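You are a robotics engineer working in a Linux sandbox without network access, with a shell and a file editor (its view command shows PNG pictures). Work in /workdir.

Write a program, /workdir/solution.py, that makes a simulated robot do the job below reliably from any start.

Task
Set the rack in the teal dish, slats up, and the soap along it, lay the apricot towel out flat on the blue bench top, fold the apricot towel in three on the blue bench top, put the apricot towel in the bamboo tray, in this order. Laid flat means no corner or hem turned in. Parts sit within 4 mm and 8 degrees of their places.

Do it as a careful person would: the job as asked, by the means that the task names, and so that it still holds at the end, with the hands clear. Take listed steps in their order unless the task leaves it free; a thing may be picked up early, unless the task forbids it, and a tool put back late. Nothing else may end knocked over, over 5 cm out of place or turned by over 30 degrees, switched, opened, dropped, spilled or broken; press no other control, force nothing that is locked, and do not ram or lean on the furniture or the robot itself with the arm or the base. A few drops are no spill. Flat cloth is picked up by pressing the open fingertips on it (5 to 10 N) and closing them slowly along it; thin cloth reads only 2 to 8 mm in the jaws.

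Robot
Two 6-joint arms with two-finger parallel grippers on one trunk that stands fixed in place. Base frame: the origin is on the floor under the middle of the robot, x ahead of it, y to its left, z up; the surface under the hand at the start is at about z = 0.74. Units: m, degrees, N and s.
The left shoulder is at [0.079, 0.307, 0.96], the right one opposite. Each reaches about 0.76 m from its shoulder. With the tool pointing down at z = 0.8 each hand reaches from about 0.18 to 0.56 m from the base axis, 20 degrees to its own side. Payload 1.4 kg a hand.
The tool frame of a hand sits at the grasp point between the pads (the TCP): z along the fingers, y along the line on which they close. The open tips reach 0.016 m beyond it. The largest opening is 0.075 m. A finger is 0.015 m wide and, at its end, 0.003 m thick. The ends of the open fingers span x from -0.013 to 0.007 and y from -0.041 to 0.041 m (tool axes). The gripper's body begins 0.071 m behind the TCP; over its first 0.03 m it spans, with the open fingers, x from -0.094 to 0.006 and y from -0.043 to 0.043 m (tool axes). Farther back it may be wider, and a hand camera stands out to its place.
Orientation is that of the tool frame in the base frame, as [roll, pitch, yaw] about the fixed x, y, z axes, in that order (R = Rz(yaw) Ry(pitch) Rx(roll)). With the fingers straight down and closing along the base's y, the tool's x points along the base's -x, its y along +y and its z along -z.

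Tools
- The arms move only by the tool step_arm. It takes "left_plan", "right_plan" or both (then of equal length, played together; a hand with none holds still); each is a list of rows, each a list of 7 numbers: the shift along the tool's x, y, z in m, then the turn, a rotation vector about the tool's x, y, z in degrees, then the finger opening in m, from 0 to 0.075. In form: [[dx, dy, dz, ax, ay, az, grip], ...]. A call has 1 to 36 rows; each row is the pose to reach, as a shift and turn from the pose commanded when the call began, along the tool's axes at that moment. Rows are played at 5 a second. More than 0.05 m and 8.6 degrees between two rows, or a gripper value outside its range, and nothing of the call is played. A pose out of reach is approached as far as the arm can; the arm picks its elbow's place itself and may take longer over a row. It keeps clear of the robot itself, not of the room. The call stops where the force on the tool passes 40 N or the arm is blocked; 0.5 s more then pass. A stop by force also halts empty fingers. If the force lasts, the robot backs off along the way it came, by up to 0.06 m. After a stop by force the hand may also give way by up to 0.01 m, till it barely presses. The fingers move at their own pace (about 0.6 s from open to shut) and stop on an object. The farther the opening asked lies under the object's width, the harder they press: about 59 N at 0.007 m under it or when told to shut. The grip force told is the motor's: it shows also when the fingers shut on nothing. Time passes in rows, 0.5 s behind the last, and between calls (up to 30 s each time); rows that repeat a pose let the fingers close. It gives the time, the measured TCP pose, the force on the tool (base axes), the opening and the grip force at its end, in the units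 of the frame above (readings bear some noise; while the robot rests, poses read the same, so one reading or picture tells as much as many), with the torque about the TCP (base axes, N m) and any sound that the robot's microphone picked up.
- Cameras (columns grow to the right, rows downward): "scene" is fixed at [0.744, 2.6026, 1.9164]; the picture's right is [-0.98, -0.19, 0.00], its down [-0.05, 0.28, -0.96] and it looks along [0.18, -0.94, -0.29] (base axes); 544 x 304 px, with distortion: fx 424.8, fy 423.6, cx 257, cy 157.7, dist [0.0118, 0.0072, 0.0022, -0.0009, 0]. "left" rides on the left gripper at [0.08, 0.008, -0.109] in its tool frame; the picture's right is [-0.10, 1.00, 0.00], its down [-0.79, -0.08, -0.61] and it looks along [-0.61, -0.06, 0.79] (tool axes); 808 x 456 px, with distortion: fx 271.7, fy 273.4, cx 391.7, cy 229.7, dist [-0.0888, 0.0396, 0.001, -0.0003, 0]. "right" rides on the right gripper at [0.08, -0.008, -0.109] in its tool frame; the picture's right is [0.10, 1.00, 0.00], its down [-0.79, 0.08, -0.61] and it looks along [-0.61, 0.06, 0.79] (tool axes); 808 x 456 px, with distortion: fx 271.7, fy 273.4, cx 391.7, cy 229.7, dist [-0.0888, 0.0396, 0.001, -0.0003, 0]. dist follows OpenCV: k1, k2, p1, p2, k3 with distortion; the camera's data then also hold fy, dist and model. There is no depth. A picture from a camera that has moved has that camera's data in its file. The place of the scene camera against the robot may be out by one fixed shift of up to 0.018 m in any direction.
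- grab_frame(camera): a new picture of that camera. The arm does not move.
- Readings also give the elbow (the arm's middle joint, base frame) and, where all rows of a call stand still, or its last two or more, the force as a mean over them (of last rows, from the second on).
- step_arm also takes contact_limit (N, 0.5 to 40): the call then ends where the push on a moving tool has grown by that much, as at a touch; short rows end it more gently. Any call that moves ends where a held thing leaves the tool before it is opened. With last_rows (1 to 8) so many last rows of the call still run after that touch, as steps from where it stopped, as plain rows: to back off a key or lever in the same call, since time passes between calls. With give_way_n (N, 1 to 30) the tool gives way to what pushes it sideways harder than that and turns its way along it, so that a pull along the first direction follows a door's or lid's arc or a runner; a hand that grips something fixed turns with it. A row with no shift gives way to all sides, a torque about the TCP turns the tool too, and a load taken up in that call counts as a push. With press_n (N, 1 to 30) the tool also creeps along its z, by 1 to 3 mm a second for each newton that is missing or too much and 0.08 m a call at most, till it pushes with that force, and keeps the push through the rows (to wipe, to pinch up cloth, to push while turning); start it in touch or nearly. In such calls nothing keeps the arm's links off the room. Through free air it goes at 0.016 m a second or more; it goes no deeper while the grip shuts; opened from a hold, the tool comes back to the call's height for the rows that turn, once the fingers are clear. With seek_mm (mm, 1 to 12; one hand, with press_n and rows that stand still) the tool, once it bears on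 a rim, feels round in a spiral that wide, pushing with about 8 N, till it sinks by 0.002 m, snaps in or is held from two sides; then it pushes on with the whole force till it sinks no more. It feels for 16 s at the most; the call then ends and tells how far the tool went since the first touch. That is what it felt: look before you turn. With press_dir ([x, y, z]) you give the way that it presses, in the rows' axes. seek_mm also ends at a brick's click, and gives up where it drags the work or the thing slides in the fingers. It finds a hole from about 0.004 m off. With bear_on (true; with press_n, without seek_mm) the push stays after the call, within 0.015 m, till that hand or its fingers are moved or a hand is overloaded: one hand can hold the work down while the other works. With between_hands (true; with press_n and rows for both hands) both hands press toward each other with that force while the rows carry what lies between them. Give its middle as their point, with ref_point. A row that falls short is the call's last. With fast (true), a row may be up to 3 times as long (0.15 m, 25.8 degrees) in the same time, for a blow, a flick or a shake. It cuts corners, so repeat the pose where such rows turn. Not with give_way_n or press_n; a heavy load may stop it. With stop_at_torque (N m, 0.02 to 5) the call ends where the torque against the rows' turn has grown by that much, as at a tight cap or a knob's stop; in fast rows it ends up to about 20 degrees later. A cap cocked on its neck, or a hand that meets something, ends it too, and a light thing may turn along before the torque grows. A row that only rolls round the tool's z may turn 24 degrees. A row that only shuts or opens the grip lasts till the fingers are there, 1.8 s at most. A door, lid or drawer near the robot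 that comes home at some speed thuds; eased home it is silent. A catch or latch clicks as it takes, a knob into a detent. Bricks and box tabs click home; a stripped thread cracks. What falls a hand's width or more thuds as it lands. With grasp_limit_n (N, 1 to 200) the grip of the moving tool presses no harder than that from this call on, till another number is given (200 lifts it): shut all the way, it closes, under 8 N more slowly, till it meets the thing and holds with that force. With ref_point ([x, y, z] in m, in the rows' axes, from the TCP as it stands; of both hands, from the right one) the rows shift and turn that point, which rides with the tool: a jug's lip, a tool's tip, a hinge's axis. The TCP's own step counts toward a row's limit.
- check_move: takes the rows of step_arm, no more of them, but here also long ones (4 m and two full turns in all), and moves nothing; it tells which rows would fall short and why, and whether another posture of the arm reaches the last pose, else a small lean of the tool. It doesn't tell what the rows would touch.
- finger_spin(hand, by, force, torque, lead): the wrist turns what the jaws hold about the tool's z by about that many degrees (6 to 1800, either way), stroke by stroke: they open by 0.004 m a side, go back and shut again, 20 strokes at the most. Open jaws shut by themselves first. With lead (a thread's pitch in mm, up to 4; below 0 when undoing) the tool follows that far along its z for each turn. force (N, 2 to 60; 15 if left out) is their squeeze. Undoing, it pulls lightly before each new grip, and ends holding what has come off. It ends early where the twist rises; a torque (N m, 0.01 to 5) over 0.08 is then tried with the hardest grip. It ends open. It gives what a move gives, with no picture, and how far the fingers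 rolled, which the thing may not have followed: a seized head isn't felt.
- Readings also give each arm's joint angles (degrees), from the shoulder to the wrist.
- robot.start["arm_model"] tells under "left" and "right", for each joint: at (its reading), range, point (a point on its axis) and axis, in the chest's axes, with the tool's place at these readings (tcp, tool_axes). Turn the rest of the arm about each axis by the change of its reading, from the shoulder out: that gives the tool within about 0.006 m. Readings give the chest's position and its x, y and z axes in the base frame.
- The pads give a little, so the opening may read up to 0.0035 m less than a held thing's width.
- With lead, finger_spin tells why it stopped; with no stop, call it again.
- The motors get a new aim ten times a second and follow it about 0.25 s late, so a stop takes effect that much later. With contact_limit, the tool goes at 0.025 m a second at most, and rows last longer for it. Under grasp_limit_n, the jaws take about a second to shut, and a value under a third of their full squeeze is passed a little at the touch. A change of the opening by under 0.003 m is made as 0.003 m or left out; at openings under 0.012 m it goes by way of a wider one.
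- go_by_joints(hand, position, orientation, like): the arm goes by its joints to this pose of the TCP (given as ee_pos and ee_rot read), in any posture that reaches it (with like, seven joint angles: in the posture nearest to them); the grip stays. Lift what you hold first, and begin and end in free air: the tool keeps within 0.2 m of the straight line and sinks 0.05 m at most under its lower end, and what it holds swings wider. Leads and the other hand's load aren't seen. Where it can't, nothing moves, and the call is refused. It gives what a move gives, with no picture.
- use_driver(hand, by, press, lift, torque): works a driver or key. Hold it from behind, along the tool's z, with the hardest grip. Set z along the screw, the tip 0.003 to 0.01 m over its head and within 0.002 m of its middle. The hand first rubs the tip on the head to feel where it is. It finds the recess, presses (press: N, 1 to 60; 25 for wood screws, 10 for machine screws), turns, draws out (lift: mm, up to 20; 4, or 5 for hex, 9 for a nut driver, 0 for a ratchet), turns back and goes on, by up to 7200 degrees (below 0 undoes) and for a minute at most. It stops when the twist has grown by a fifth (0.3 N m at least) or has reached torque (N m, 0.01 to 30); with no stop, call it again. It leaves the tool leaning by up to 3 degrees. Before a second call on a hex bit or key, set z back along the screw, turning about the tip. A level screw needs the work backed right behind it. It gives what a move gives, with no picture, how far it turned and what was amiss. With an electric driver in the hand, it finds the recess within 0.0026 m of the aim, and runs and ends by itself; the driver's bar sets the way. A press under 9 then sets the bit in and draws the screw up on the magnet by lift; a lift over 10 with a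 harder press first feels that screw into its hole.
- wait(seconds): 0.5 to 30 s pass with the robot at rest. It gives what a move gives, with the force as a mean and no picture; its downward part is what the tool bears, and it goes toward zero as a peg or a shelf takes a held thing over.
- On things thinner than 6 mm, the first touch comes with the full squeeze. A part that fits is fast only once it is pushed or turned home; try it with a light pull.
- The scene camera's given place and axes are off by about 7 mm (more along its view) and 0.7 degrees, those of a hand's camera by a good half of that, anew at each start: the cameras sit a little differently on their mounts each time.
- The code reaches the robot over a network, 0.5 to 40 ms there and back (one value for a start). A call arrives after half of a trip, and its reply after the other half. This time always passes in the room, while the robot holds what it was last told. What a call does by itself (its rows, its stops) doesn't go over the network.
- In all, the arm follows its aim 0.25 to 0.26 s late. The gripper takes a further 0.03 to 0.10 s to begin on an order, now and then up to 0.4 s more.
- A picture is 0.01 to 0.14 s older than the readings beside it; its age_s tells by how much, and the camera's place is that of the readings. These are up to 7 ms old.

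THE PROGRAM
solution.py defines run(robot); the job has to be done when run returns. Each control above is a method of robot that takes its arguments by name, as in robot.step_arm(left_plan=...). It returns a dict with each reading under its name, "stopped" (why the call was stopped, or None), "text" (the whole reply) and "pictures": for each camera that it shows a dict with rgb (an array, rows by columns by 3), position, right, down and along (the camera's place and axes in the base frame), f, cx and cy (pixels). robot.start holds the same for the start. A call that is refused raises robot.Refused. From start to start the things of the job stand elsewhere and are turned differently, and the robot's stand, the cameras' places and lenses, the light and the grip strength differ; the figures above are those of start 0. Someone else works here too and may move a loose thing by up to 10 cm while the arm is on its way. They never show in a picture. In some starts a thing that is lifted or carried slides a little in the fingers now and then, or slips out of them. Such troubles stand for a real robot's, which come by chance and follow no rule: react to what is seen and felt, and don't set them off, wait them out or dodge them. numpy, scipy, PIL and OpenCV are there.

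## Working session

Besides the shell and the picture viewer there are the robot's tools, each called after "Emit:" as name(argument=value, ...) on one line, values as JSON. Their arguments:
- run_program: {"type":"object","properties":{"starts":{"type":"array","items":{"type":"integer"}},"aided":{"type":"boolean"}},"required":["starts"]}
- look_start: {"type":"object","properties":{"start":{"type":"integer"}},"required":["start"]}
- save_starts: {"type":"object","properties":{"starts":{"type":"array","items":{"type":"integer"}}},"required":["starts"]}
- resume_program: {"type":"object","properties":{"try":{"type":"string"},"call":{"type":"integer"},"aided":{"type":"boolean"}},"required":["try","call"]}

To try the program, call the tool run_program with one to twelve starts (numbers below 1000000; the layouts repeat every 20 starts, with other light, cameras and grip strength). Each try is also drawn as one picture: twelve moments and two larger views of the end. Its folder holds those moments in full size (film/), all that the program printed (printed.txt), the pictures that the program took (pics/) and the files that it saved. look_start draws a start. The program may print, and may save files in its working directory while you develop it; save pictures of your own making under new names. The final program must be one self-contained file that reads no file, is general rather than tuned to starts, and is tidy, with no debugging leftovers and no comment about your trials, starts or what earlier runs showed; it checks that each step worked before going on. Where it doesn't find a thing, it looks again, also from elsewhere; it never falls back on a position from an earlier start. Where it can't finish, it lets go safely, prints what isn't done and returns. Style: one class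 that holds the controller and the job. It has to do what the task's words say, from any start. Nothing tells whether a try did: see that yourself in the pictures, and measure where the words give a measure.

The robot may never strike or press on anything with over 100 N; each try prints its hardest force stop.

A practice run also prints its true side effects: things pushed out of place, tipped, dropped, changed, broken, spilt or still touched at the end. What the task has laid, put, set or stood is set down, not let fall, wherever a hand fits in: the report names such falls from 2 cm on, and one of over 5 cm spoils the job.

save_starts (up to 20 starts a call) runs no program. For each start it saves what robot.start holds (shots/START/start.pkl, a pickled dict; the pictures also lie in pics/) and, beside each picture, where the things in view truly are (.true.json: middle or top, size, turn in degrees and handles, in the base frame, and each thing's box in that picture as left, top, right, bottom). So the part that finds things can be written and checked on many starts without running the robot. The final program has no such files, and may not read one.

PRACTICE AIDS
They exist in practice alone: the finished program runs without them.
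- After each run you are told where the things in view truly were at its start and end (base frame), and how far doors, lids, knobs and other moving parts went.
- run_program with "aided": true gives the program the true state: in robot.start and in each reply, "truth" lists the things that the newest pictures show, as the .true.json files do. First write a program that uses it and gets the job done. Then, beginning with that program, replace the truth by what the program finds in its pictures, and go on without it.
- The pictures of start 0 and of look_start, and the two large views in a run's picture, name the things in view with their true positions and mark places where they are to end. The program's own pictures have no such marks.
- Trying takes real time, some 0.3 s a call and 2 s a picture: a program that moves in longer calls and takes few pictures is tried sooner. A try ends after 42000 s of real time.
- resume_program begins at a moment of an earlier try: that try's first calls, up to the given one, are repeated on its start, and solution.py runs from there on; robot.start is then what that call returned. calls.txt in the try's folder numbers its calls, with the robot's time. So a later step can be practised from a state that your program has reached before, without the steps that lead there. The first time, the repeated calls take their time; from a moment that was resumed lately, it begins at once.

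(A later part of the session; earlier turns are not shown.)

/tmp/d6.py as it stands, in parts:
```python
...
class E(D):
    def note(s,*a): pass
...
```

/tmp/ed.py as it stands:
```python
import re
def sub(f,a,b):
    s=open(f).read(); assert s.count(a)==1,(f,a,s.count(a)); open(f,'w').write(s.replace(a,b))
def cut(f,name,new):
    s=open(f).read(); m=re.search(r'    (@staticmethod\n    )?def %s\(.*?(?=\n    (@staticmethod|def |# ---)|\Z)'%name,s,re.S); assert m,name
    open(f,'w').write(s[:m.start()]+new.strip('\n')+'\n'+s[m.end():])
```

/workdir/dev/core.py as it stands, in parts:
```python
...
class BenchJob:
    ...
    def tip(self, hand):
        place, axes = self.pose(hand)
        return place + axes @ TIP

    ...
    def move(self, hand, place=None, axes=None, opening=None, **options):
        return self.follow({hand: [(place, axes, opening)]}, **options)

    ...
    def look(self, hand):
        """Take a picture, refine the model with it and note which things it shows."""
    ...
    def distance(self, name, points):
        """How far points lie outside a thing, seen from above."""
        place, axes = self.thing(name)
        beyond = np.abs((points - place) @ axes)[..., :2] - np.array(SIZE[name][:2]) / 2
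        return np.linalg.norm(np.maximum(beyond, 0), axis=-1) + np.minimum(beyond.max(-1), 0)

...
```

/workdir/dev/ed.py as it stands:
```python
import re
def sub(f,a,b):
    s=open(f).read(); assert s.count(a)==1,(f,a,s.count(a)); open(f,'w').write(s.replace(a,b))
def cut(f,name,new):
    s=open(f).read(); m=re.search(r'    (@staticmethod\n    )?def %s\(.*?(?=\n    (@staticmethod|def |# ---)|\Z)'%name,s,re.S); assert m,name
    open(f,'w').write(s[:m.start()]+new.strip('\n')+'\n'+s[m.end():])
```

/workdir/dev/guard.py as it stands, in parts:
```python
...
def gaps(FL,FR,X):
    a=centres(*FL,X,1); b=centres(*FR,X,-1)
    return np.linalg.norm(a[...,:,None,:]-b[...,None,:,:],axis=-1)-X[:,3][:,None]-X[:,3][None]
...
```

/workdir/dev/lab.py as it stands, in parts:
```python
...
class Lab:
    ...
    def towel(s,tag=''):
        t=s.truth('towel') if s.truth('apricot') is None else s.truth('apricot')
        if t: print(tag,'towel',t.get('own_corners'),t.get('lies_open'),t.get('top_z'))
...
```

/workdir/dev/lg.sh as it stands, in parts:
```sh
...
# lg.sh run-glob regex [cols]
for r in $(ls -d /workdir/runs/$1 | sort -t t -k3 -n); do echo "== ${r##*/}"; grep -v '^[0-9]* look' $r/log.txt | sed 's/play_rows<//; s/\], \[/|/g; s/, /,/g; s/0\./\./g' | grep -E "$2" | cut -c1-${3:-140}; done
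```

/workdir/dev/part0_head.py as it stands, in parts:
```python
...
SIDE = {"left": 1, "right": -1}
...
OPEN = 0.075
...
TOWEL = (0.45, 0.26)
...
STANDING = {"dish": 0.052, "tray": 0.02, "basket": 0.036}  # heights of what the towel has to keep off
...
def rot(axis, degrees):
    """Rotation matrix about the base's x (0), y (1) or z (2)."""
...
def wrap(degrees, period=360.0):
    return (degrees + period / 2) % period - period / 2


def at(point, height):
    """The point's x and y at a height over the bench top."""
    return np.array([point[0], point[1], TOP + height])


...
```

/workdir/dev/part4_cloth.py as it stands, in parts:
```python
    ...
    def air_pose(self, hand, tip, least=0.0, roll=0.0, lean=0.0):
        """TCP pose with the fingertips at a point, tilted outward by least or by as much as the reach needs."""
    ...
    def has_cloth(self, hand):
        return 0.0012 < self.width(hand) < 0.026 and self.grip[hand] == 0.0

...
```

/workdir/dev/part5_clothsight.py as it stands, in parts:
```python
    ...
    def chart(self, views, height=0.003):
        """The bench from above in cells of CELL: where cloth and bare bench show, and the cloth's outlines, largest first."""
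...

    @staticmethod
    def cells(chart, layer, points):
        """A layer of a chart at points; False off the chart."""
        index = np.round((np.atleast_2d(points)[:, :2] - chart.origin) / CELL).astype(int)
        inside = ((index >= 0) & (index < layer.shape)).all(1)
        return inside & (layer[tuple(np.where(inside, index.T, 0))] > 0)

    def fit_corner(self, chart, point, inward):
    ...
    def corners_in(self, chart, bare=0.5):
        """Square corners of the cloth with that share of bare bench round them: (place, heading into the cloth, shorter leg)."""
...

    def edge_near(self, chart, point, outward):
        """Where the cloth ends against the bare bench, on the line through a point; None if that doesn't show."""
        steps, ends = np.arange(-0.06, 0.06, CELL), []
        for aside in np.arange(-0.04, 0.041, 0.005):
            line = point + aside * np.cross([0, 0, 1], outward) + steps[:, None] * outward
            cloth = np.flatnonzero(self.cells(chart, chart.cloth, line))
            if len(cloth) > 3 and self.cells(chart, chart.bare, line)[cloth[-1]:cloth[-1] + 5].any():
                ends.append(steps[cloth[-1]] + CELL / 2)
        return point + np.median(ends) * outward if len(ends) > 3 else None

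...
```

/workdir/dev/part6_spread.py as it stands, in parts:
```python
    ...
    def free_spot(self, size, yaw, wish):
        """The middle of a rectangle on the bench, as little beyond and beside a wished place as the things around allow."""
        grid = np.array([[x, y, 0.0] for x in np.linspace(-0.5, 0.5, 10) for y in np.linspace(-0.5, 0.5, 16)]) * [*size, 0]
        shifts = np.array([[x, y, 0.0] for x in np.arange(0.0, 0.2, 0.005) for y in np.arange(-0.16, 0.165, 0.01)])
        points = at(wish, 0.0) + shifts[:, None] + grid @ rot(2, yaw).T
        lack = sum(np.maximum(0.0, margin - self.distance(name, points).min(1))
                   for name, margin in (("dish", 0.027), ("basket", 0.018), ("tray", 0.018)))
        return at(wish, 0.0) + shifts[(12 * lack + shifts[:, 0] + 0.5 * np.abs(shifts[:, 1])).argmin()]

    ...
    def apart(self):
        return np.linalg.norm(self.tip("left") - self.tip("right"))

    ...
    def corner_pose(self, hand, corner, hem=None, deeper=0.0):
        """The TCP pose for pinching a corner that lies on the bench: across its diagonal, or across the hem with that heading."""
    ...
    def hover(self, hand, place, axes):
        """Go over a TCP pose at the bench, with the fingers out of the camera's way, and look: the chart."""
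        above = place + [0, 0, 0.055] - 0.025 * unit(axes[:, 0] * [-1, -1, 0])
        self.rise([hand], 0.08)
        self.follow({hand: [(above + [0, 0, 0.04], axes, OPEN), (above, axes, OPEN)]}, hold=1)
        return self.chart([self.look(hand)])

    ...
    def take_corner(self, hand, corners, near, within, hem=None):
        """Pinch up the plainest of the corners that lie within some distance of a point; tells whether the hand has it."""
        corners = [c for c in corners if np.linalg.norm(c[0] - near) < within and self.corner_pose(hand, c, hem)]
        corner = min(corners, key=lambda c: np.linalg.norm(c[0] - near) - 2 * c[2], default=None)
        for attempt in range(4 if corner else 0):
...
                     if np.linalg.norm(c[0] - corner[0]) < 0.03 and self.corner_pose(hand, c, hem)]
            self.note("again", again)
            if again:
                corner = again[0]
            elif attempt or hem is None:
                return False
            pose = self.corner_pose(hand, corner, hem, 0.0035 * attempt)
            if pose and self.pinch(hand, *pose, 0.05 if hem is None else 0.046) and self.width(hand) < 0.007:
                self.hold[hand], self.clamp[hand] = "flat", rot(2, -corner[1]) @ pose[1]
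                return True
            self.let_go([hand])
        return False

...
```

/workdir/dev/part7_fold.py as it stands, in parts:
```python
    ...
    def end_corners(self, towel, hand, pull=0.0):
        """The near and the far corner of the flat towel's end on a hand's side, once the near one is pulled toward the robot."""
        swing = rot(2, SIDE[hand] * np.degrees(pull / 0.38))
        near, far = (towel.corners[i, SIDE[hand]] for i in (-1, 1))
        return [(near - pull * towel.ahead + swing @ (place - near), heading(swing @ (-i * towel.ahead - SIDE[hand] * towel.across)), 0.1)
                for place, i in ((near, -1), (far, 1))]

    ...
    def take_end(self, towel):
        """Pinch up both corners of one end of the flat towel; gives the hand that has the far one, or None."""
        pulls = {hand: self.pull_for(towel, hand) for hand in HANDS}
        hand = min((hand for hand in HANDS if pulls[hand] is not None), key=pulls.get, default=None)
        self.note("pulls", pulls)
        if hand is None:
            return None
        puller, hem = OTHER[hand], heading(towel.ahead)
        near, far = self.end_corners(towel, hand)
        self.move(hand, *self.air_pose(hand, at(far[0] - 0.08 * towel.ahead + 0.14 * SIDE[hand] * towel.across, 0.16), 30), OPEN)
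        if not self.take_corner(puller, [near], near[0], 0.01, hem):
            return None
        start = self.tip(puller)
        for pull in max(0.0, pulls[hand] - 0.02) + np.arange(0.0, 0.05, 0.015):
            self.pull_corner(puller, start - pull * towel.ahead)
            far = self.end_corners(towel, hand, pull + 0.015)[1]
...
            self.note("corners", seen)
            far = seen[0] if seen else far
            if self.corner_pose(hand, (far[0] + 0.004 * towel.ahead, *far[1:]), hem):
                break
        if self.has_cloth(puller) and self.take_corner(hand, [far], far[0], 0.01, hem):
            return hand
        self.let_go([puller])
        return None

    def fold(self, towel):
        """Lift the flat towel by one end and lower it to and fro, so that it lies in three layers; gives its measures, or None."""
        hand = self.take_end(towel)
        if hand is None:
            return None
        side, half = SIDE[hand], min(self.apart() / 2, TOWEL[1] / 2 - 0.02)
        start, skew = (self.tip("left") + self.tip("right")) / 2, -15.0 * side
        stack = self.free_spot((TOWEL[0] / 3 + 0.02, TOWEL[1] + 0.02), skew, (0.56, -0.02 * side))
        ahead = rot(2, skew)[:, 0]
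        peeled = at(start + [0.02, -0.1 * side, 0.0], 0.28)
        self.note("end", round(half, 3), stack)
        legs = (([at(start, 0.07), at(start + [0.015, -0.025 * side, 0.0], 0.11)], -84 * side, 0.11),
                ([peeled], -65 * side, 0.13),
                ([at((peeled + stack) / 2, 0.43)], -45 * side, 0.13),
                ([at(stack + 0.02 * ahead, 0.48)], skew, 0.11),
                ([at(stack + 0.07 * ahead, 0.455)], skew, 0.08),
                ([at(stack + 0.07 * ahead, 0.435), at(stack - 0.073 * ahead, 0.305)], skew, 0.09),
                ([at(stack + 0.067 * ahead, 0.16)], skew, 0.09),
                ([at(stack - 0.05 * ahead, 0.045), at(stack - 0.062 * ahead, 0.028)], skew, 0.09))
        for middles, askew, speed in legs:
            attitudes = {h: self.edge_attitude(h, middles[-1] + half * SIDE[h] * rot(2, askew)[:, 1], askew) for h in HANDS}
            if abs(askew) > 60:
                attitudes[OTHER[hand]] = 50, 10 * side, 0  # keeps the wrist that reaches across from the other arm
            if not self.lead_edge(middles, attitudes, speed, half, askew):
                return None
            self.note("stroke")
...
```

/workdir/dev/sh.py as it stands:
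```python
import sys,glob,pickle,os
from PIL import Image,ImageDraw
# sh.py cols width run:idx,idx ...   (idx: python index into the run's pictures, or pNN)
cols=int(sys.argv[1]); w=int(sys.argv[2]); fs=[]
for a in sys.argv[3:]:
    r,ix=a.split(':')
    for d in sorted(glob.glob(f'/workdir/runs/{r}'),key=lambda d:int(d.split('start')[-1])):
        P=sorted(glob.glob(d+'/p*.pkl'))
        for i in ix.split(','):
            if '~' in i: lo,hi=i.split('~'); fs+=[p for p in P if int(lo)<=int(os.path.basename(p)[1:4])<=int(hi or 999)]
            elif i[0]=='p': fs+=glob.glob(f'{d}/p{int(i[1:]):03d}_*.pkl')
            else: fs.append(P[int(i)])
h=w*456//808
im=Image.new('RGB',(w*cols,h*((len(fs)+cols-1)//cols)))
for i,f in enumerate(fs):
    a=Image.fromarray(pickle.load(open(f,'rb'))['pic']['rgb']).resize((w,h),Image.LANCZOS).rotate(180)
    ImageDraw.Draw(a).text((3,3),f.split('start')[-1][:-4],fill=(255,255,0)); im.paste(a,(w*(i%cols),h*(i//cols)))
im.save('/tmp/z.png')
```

View /tmp/z.png

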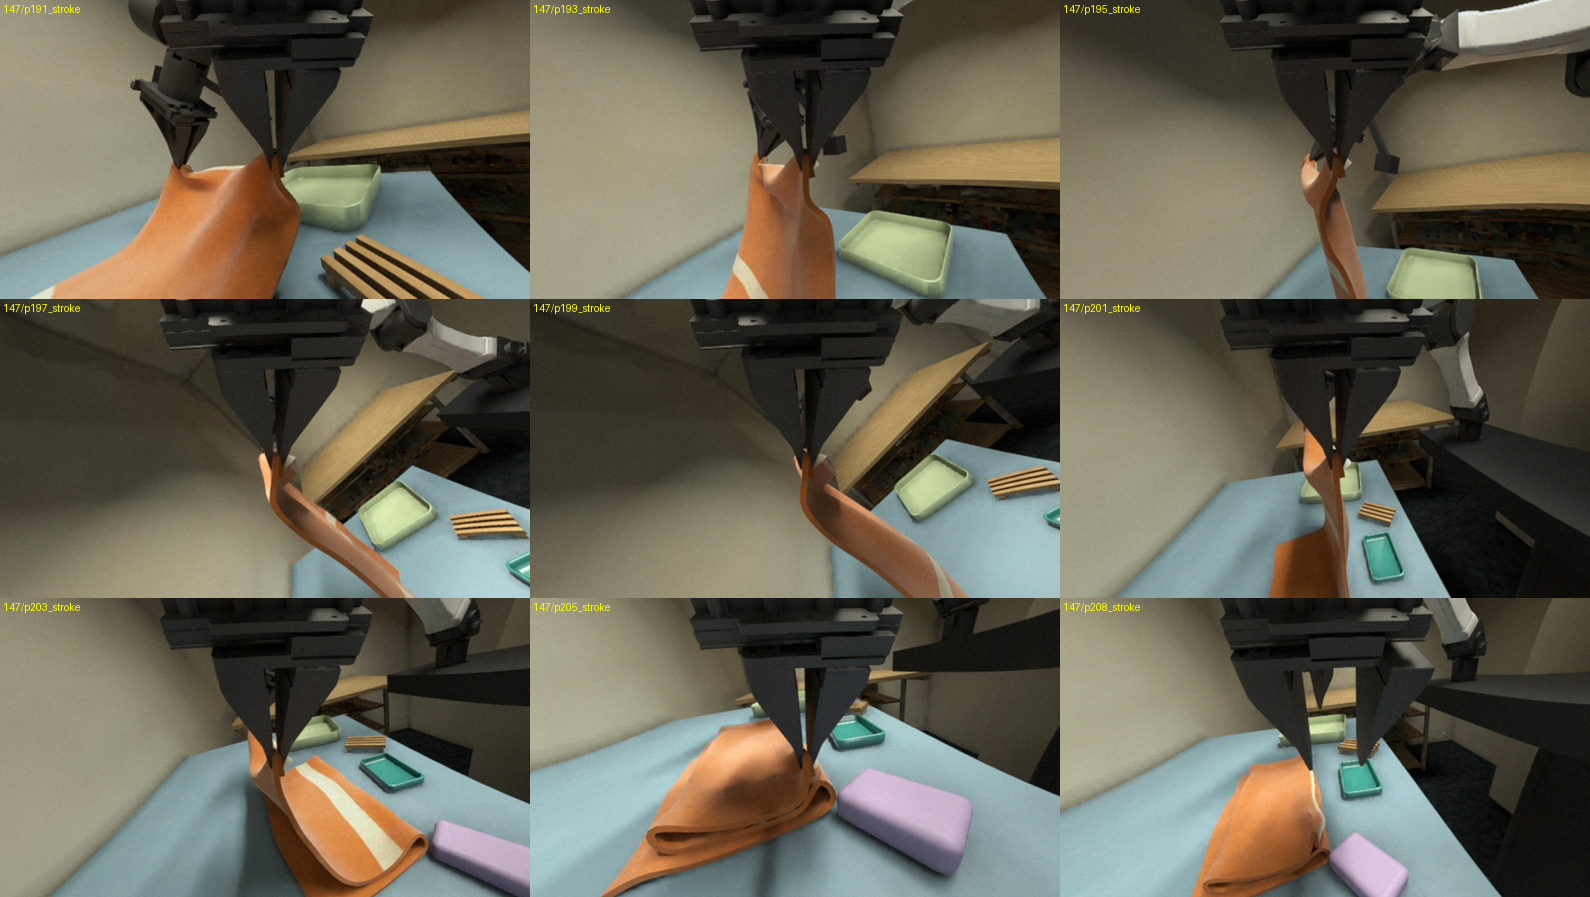

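```bash
cd /workdir/dev; awk '$1>=333 && $1<=344' ../runs/035_start213/log.txt | grep -v ' look ' | sed 's/play_rows<//; s/  */ /g; s/0\./\./g; s/, /,/g' | cut -c1-200; echo; sed -n '/^301 /,/FOLD/p' ../runs/035_start216/log.txt | sed 's/play_rows<//; s/  */ /g; s/0\./\./g; s/, /,/g' | cut -c1-150; python3 sh.py 4 400 '035_start216:302~327' '035_start211:325~337' '035_start213:328~337'
```

```text
333 439.8 move<pull_corner 3 L[ .476 -.102 .018] w.0048 F[2.1,-2.5,-1.0] 
335 442.1 hover<take_corner 7 R[ .647 -.182 .053] w.0748 F[-1.0,-.4,1.0] 
337 444.0 move<pinch 5 R[ .686 -.155 .008] w.0456 F[-9.1,-2.5,2.7] 
338 446.1 press<pinch<take_corner<take_end 8 R[ .692 -.152 .007] w.0456 F[-3.0,-1.9,7.0] 
339 447.9 press<pinch<take_corner<take_end 6 R[ .695 -.149 .008] w.0040 F[4.0,-.1,4.7] 
340 449.0 move<pinch 3 R[ .677 -.152 .012] w.0036 F[.8,.5,-.2] 
341 451.4 sweep<lead_edge<fold 9 L[ .488 -.09 .104] w.0048 F[1.9,-2.3,-2.6] R[ .687 -.11 .104] w.0032 F[-1.6,-.3,.2] 
342 454.4 sweep<lead_edge<fold 12 L[.506 .015 .277] w.0048 F[.0,-.7,-1.9] R[ .685 -.07 .263] w.0016 F[-3.1,-2.2,-3.6] 
343 457.2 sweep<lead_edge<fold 11 L[.537 .073 .428] w.0048 F[1.5,-1.2,.7] R[ .676 -.073 .44 ] w.0012 F[5.5,1.8,1.4] 
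344 458.7 set_grip<let_go<spread_out<towel_job 3 R[ .676 -.073 .447] w.0752 F[2.5,.8,.1] 

301 look left ['dish']
 seen soap est [-1.4 .8 32.4] -.2 4 true [-1 1 30] 1 0
 ## CHECK_PARTS 301 443 False [1 2 7] 1 0 | [-1 1 30] 1 0
 ## pulls 301 {'left': None,'right': np.float64(.06)} [[779,-138,3],[521,-118,3],[518,310,9],[772,310,6]] .97
302 445.4 move<take_end 8 R[ .703 -.274 .158] w.0751 F[-8.9,-.2,-2.0] 
303 448.1 hover<take_corner 11 L[ .524 -.091 .057] w.0751 F[.4,.6,1.6] 
304 look left []
 ## again []
305 449.7 move<pinch 4 L[ .548 -.102 .01 ] w.0459 F[-5.9,4.4,.9] 
306 451.9 press<pinch<take_corner<take_end 8 L[ .556 -.109 .007] w.0459 F[4.0,-5.1,3.9] 
307 453.6 press<pinch<take_corner<take_end 6 L[ .556 -.108 .006] w.0054 F[2.2,-1.1,5.4] 
308 454.8 move<pinch 3 L[ .541 -.096 .009] w.0054 F[-.5,1.9,.7] 
309 455.5 rise<pull_corner 1 L[ .536 -.093 .018] w.0054 F[-.7,1.8,-1.1] 
310 457.0 move<pull_corner 5 L[ .503 -.099 .023] w.0054 F[4.2,-2.8,-2.6] 
311 look right []
 ## corners [([.695,-.149],48,.054,'A46'),([.742,-.156],122,.068,'A3')]
312 458.5 move<pull_corner 3 L[ .485 -.097 .021] w.0054 F[3.4,-2.1,-1.6] 
313 look right []
 ## corners [([.723,-.161],119,.042,'A3')]
314 459.9 move<pull_corner 3 L[ .471 -.098 .021] w.0054 F[2.4,-1.7,-1.6] 
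315 look right []
 ## corners []
316 462.1 hover<take_corner 7 R[ .642 -.179 .052] w.0751 F[.3,-.3,1.4] 
317 look right []
 ## again []
318 463.8 move<pinch 4 R[ .673 -.174 .016] w.0459 F[-8.1,-1.7,2.2] 
319 465.9 press<pinch<take_corner<take_end 8 R[ .677 -.172 .007] w.0459 F[3.0,-.1,5.0] 
320 467.6 press<pinch<take_corner<take_end 6 R[ .676 -.171 .008] w.0000 F[4.9,.3,3.7] 
321 468.9 move<pinch 3 R[ .654 -.174 .009] w.0000 F[-3.8,-1.6,.0] 
322 47.5 set_grip<let_go<take_corner<take_end 3 R[ .656 -.178 .016] w.0751 F[2.0,-.2,-.7] 
323 472.8 sweep<let_go<take_corner 9 R[ .614 -.194 .117] w.0751 F[6.2,1.2,.6] 
324 474.3 hover<take_corner 5 R[ .646 -.179 .063] w.0751 F[.8,.5,.7] 
325 look right []
 ## again []
326 476.2 set_grip<let_go<take_end<fold 3 L[ .47 -.097 .021] w.0748 F[1.9,-1.8,-1.1] 
327 478.5 sweep<let_go<take_end 9 L[ .428 -.073 .117] w.0748 F[2.0,-1.8,-.4] 
 ## FOLD 327 478 False [1 2 7] 1 0 | [-1 1 30] 1 0
```

View /tmp/z.png

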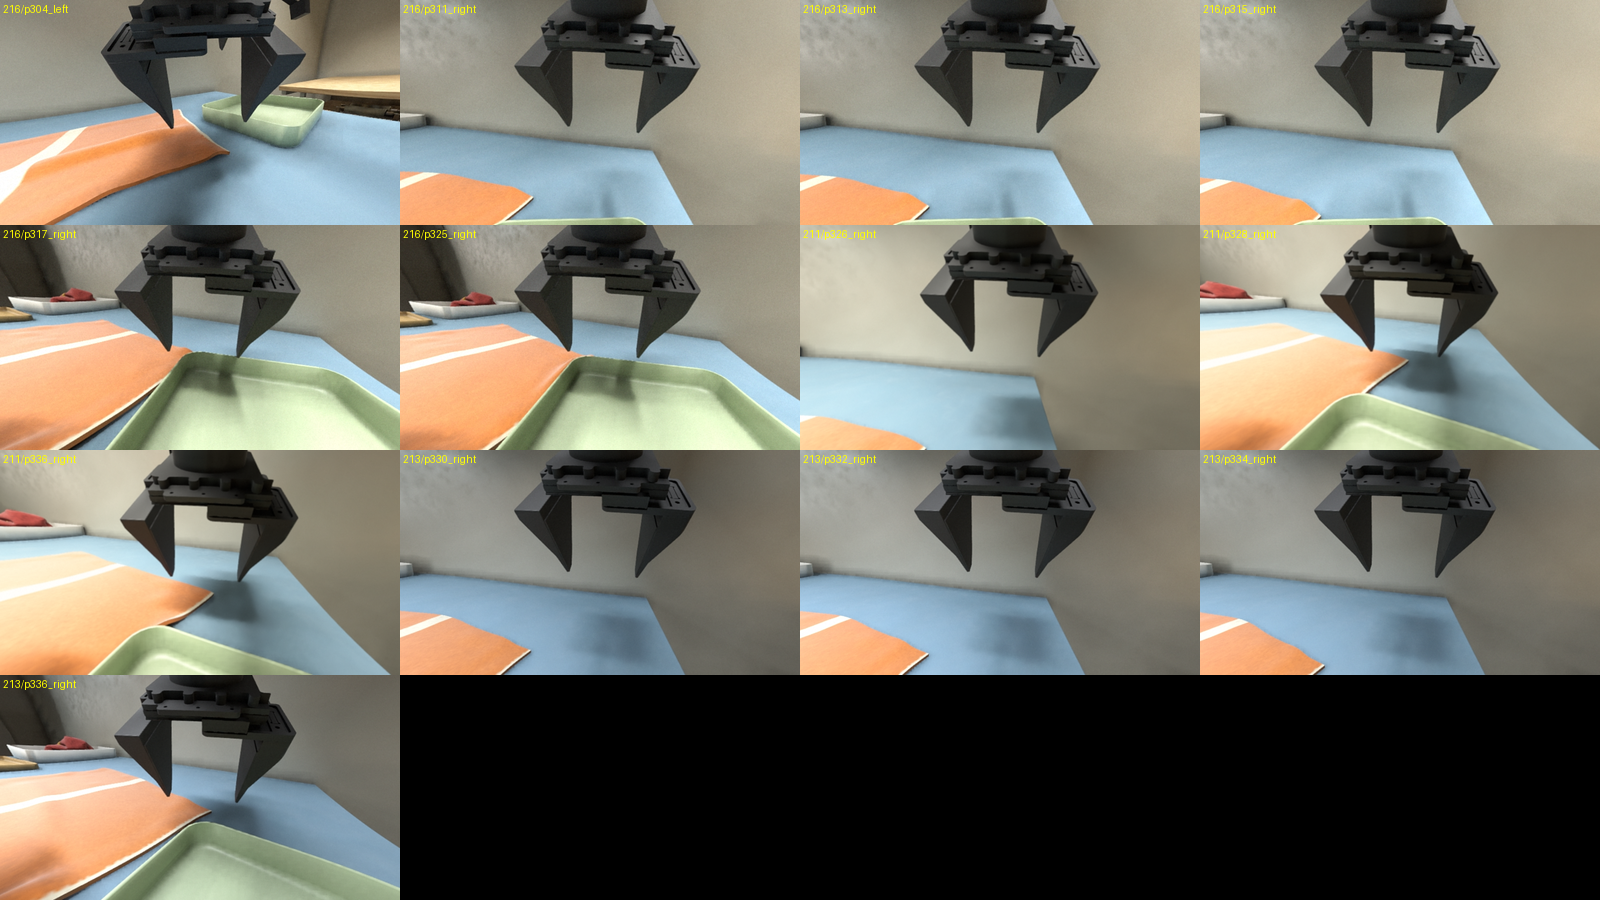

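```bash
cd /workdir/dev; export PYTHONPATH=$PYTHONPATH:.; cat > /tmp/p.py <<'E'
from ed import *
sub('part4_cloth.py','0.0012 < self.width','0.0009 < self.width')
sub('part7_fold.py','np.degrees(pull / 0.38)','np.degrees(pull / 0.65)')
sub('part7_fold.py','''        near, far = self.end_corners(towel, hand)
        self.move(hand, *self.air_pose(hand, at(far[0] - 0.08 * towel.ahead + 0.14 * SIDE[hand] * towel.across, 0.16), 30), OPEN)
''','''        near, far = self.end_corners(towel, hand)[0], self.end_corners(towel, hand, pulls[hand])[1]
        self.move(hand, *self.air_pose(hand, at(far[0] - 0.13 * towel.ahead + 0.14 * SIDE[hand] * towel.across, 0.19), 18), OPEN)
''')
sub('part7_fold.py','''        start = self.tip(puller)
''','''        start, error = self.tip(puller), np.zeros(3)
''')
sub('part7_fold.py','''            far = self.end_corners(towel, hand, pull + 0.015)[1]
            seen = [c for c in self.corners_in(self.chart([self.look(hand)])) if np.linalg.norm(c[0] - far[0]) < 0.06]
            self.note("corners", seen)
            far = seen[0] if seen else far
''','''            place, inward, leg = self.end_corners(towel, hand, pull + 0.015)[1]
            far = place + error, inward, leg
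            seen = self.same_corner(self.corners_in(self.chart([self.look(hand)])), far, 0.05)
            self.note("corners", [seen] if seen else [])
            far = seen or far
            error = far[0] - place
''')
sub('part6_spread.py','''            again = [c for c in self.corners_in(self.hover(hand, *self.corner_pose(hand, corner, hem)), 0.2)
                     if np.linalg.norm(c[0] - corner[0]) < 0.03 and self.corner_pose(hand, c, hem)]
            self.note("again", again)
            if again:
                corner = again[0]
''','''            again = self.same_corner(self.corners_in(self.hover(hand, *self.corner_pose(hand, corner, hem)), 0.2), corner, 0.035)
            self.note("again", [again] if again else [])
            if again and self.corner_pose(hand, again, hem):
                corner = again
''')
sub('part5_clothsight.py','''    def edge_near(''','''    @staticmethod
    def same_corner(corners, known, within):
        """Of some corners, the one that lies and points most like a known one; None if none does."""
        alike = [c for c in corners if np.linalg.norm(c[0] - known[0]) < within and abs(wrap(c[1] - known[1])) < 45]
        return min(alike, key=lambda c: np.linalg.norm(c[0] - known[0]), default=None)

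    def edge_near(''')
sub('part6_spread.py','''        lack = sum(np.maximum(0.0, margin - self.distance(name, points).min(1))
                   for name, margin in (("dish", 0.027), ("basket", 0.018), ("tray", 0.018)))
        return at(wish, 0.0) + shifts[(12 * lack + shifts[:, 0] + 0.5 * np.abs(shifts[:, 1])).argmin()]''','''        gaps = {name: self.distance(name, points).min(1) for name in STANDING}
        lack = sum(weight * np.maximum(0.0, margin - gaps[name]) for name, margin, weight in
                   (("dish", 0.027, 12), ("tray", 0.018, 12), ("basket", 0.018, 12), ("basket", 0.045, 0.9)))
        return at(wish, 0.0) + shifts[(lack + shifts[:, 0] + 0.5 * np.abs(shifts[:, 1])).argmin()]''')
sub('part7_fold.py','min(self.apart() / 2, TOWEL[1] / 2 - 0.02)','min(self.apart() / 2 + 0.004, TOWEL[1] / 2 - 0.02)')
sub('part7_fold.py','''        ahead = rot(2, skew)[:, 0]
''','''        ahead, drift = rot(2, skew)[:, 0], 0.017 * side * rot(2, skew)[:, 1]  # the free end lands toward the near corner's side
''')
sub('part7_fold.py','''                ([at(stack + 0.02 * ahead, 0.48)], skew, 0.11),
                ([at(stack + 0.07 * ahead, 0.455)], skew, 0.08),
                ([at(stack + 0.07 * ahead, 0.435), at(stack - 0.073 * ahead, 0.305)], skew, 0.09),
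                ([at(stack + 0.067 * ahead, 0.16)], skew, 0.09),''','''                ([at(stack + drift + 0.02 * ahead, 0.48)], skew, 0.11),
                ([at(stack + drift + 0.06 * ahead, 0.455)], skew, 0.08),
                ([at(stack + drift + 0.06 * ahead, 0.435), at(stack + drift / 2 - 0.078 * ahead, 0.315)], skew, 0.09),
                ([at(stack + 0.067 * ahead, 0.165)], skew, 0.09),''')
E
python3 /tmp/p.py; ./build.sh; for s in 211 209 200; do echo == $s; sed -n '/FOLD/,/PUT_/p' ../runs/035_start$s/log.txt | grep -E 'pinch|## (stack|thin|down)' | grep -v ' 3 L' | sed 's/play_rows<//; s/<take_stack.*put_in_tray//; s/  */ /g; s/0\./\./g; s/, /,/g' | cut -c1-130; done; python3 sh.py 4 400 '035_start211:358~365,376~384,395~402' '035_start209:272~279,290~298' '035_start200:309~317'
```

```text
== 211
361 62.2 move<pinch 4 L[.599 .145 .035] w.0600 F[-5.5,1.6,-.3] 
362 622.4 press<pinch 8 L[.6 .145 .013] w.0600 F[.2,-.6,2.4] 
363 627.2 press<pinch 9 L[.616 .136 .008] w.0081 F[.9,-.1,1.1] 
 ## stack 366 .032 .0072 .67 LB79 [[579,-59,20],[533,78,80],[650,210,5],[729,-43,3]] .33
 ## thin 367 .032 .0072 LB85 [[579,-59,20],[527,117,24],[652,209,3],[729,-43,3]] .38
379 659.8 move<pinch 4 L[.597 .153 .031] w.0600 F[-7.0,2.9,.7] 
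380 662.0 press<pinch 8 L[.598 .154 .01 ] w.0600 F[-5.5,1.5,3.1] 
381 67.0 press<pinch 9 L[.608 .143 .007] w.0093 F[-4.1,.9,8.1] 
 ## stack 384 .042 .0087 .67 LB68 [[577,-41,20],[544,95,82],[651,226,9],[728,-27,3]] .32
 ## thin 385 .042 .0087 LB76 [[577,-41,20],[531,145,27],[651,227,3],[728,-27,3]] .37
397 696.4 move<pinch 4 L[.603 .181 .037] w.0597 F[-7.4,.5,.3] 
398 698.6 press<pinch 8 L[.61 .18 .016] w.0597 F[.5,.3,2.3] 
399 707.3 press<pinch 9 L[.624 .168 .009] w.0072 F[1.2,-.5,11.2] 
 ## stack 402 .036 .0063 .89 LB69 [[571,-23,20],[550,98,98],[652,240,9],[722,-10,3]] .31
 ## thin 403 .036 .0063 LB73 [[571,-23,20],[545,151,43],[650,240,3],[722,-10,3]] .36
415 733.7 move<pinch 4 L[.599 .179 .035] w.0600 F[-5.6,1.9,-.1] 
416 735.8 press<pinch 8 L[.603 .177 .012] w.0600 F[2.8,-.6,3.2] 
417 74.3 press<pinch 9 L[.613 .169 .01 ] w.0087 F[-1.3,-.6,8.3] 
 ## stack 420 .05 .0075 .78 LB70 [[577,-5,21],[537,112,107],[635,264,16],[726,18,3]] .31
 ## thin 421 .05 .0075 LB73 [[577,-4,22],[537,159,39],[635,266,3],[726,18,3]] .37
== 209
275 469.5 move<pinch 4 L[.585 .071 .029] w.0596 F[-6.1,4.1,.0] 
276 471.6 press<pinch 8 L[.584 .071 .009] w.0596 F[-3.2,2.2,5.1] 
277 475.5 press<pinch 9 L[.598 .058 .014] w.0191 F[-3.2,2.8,1.3] stopped in row 7 (left hand): the held thing left the tool; the c
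278 476.9 set_grip<press<pinch<take_stack 2 L[.6 .058 .016] w.0078 F[-3.9,1.4,.9] 
 ## stack 281 .032 .0078 .56 LD70 [[631,84,3],[610,-173,3],[464,-104,11],[519,31,115]] .3
 ## thin 282 .032 .0078 LD68 [[686,79,5],[610,-173,3],[464,-105,11],[542,93,22]] .35
293 50.9 move<pinch 4 L[.6 .071 .033] w.0598 F[-7.7,3.6,.4] 
294 503.0 press<pinch 8 L[.6 .072 .011] w.0598 F[.8,-1.2,4.2] 
295 506.5 press<pinch 9 L[.616 .06 .015] w.0159 F[.0,.2,.6] stopped in row 7 (left hand): the held thing left the tool; the comman
296 508.1 set_grip<press<pinch<take_stack 2 L[.616 .06 .016] w.0113 F[-3.3,1.7,1.5] 
 ## stack 299 .042 .011 .0 LD59 [[661,2,116],[608,-163,3],[469,-75,10],[552,41,112]] .23
 ## down 302 LD63 [[393,436,8],[557,336,8],[534,222,46],[352,314,46]] box [[352,314],[558,221],[609,354],[393,436]] top 74 .31
== 200
312 528.8 move<pinch 4 L[.607 .07 .033] w.0601 F[-7.7,3.2,-.7] 
313 53.9 press<pinch 8 L[.607 .068 .013] w.0601 F[2.4,-1.0,3.6] 
314 533.2 press<pinch 9 L[.614 .061 .012] w.0109 F[-.8,1.1,8.0] 
 ## stack 317 .032 .0106 .0 LC76 [[637,-176,3],[646,25,114],[515,40,114],[471,-100,8]] .27
 ## down 320 LC72 [[591,546,8],[365,566,16],[340,428,30],[589,385,27]] box [[340,428],[589,385],[606,541],[365,566]] top 56 .36
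```

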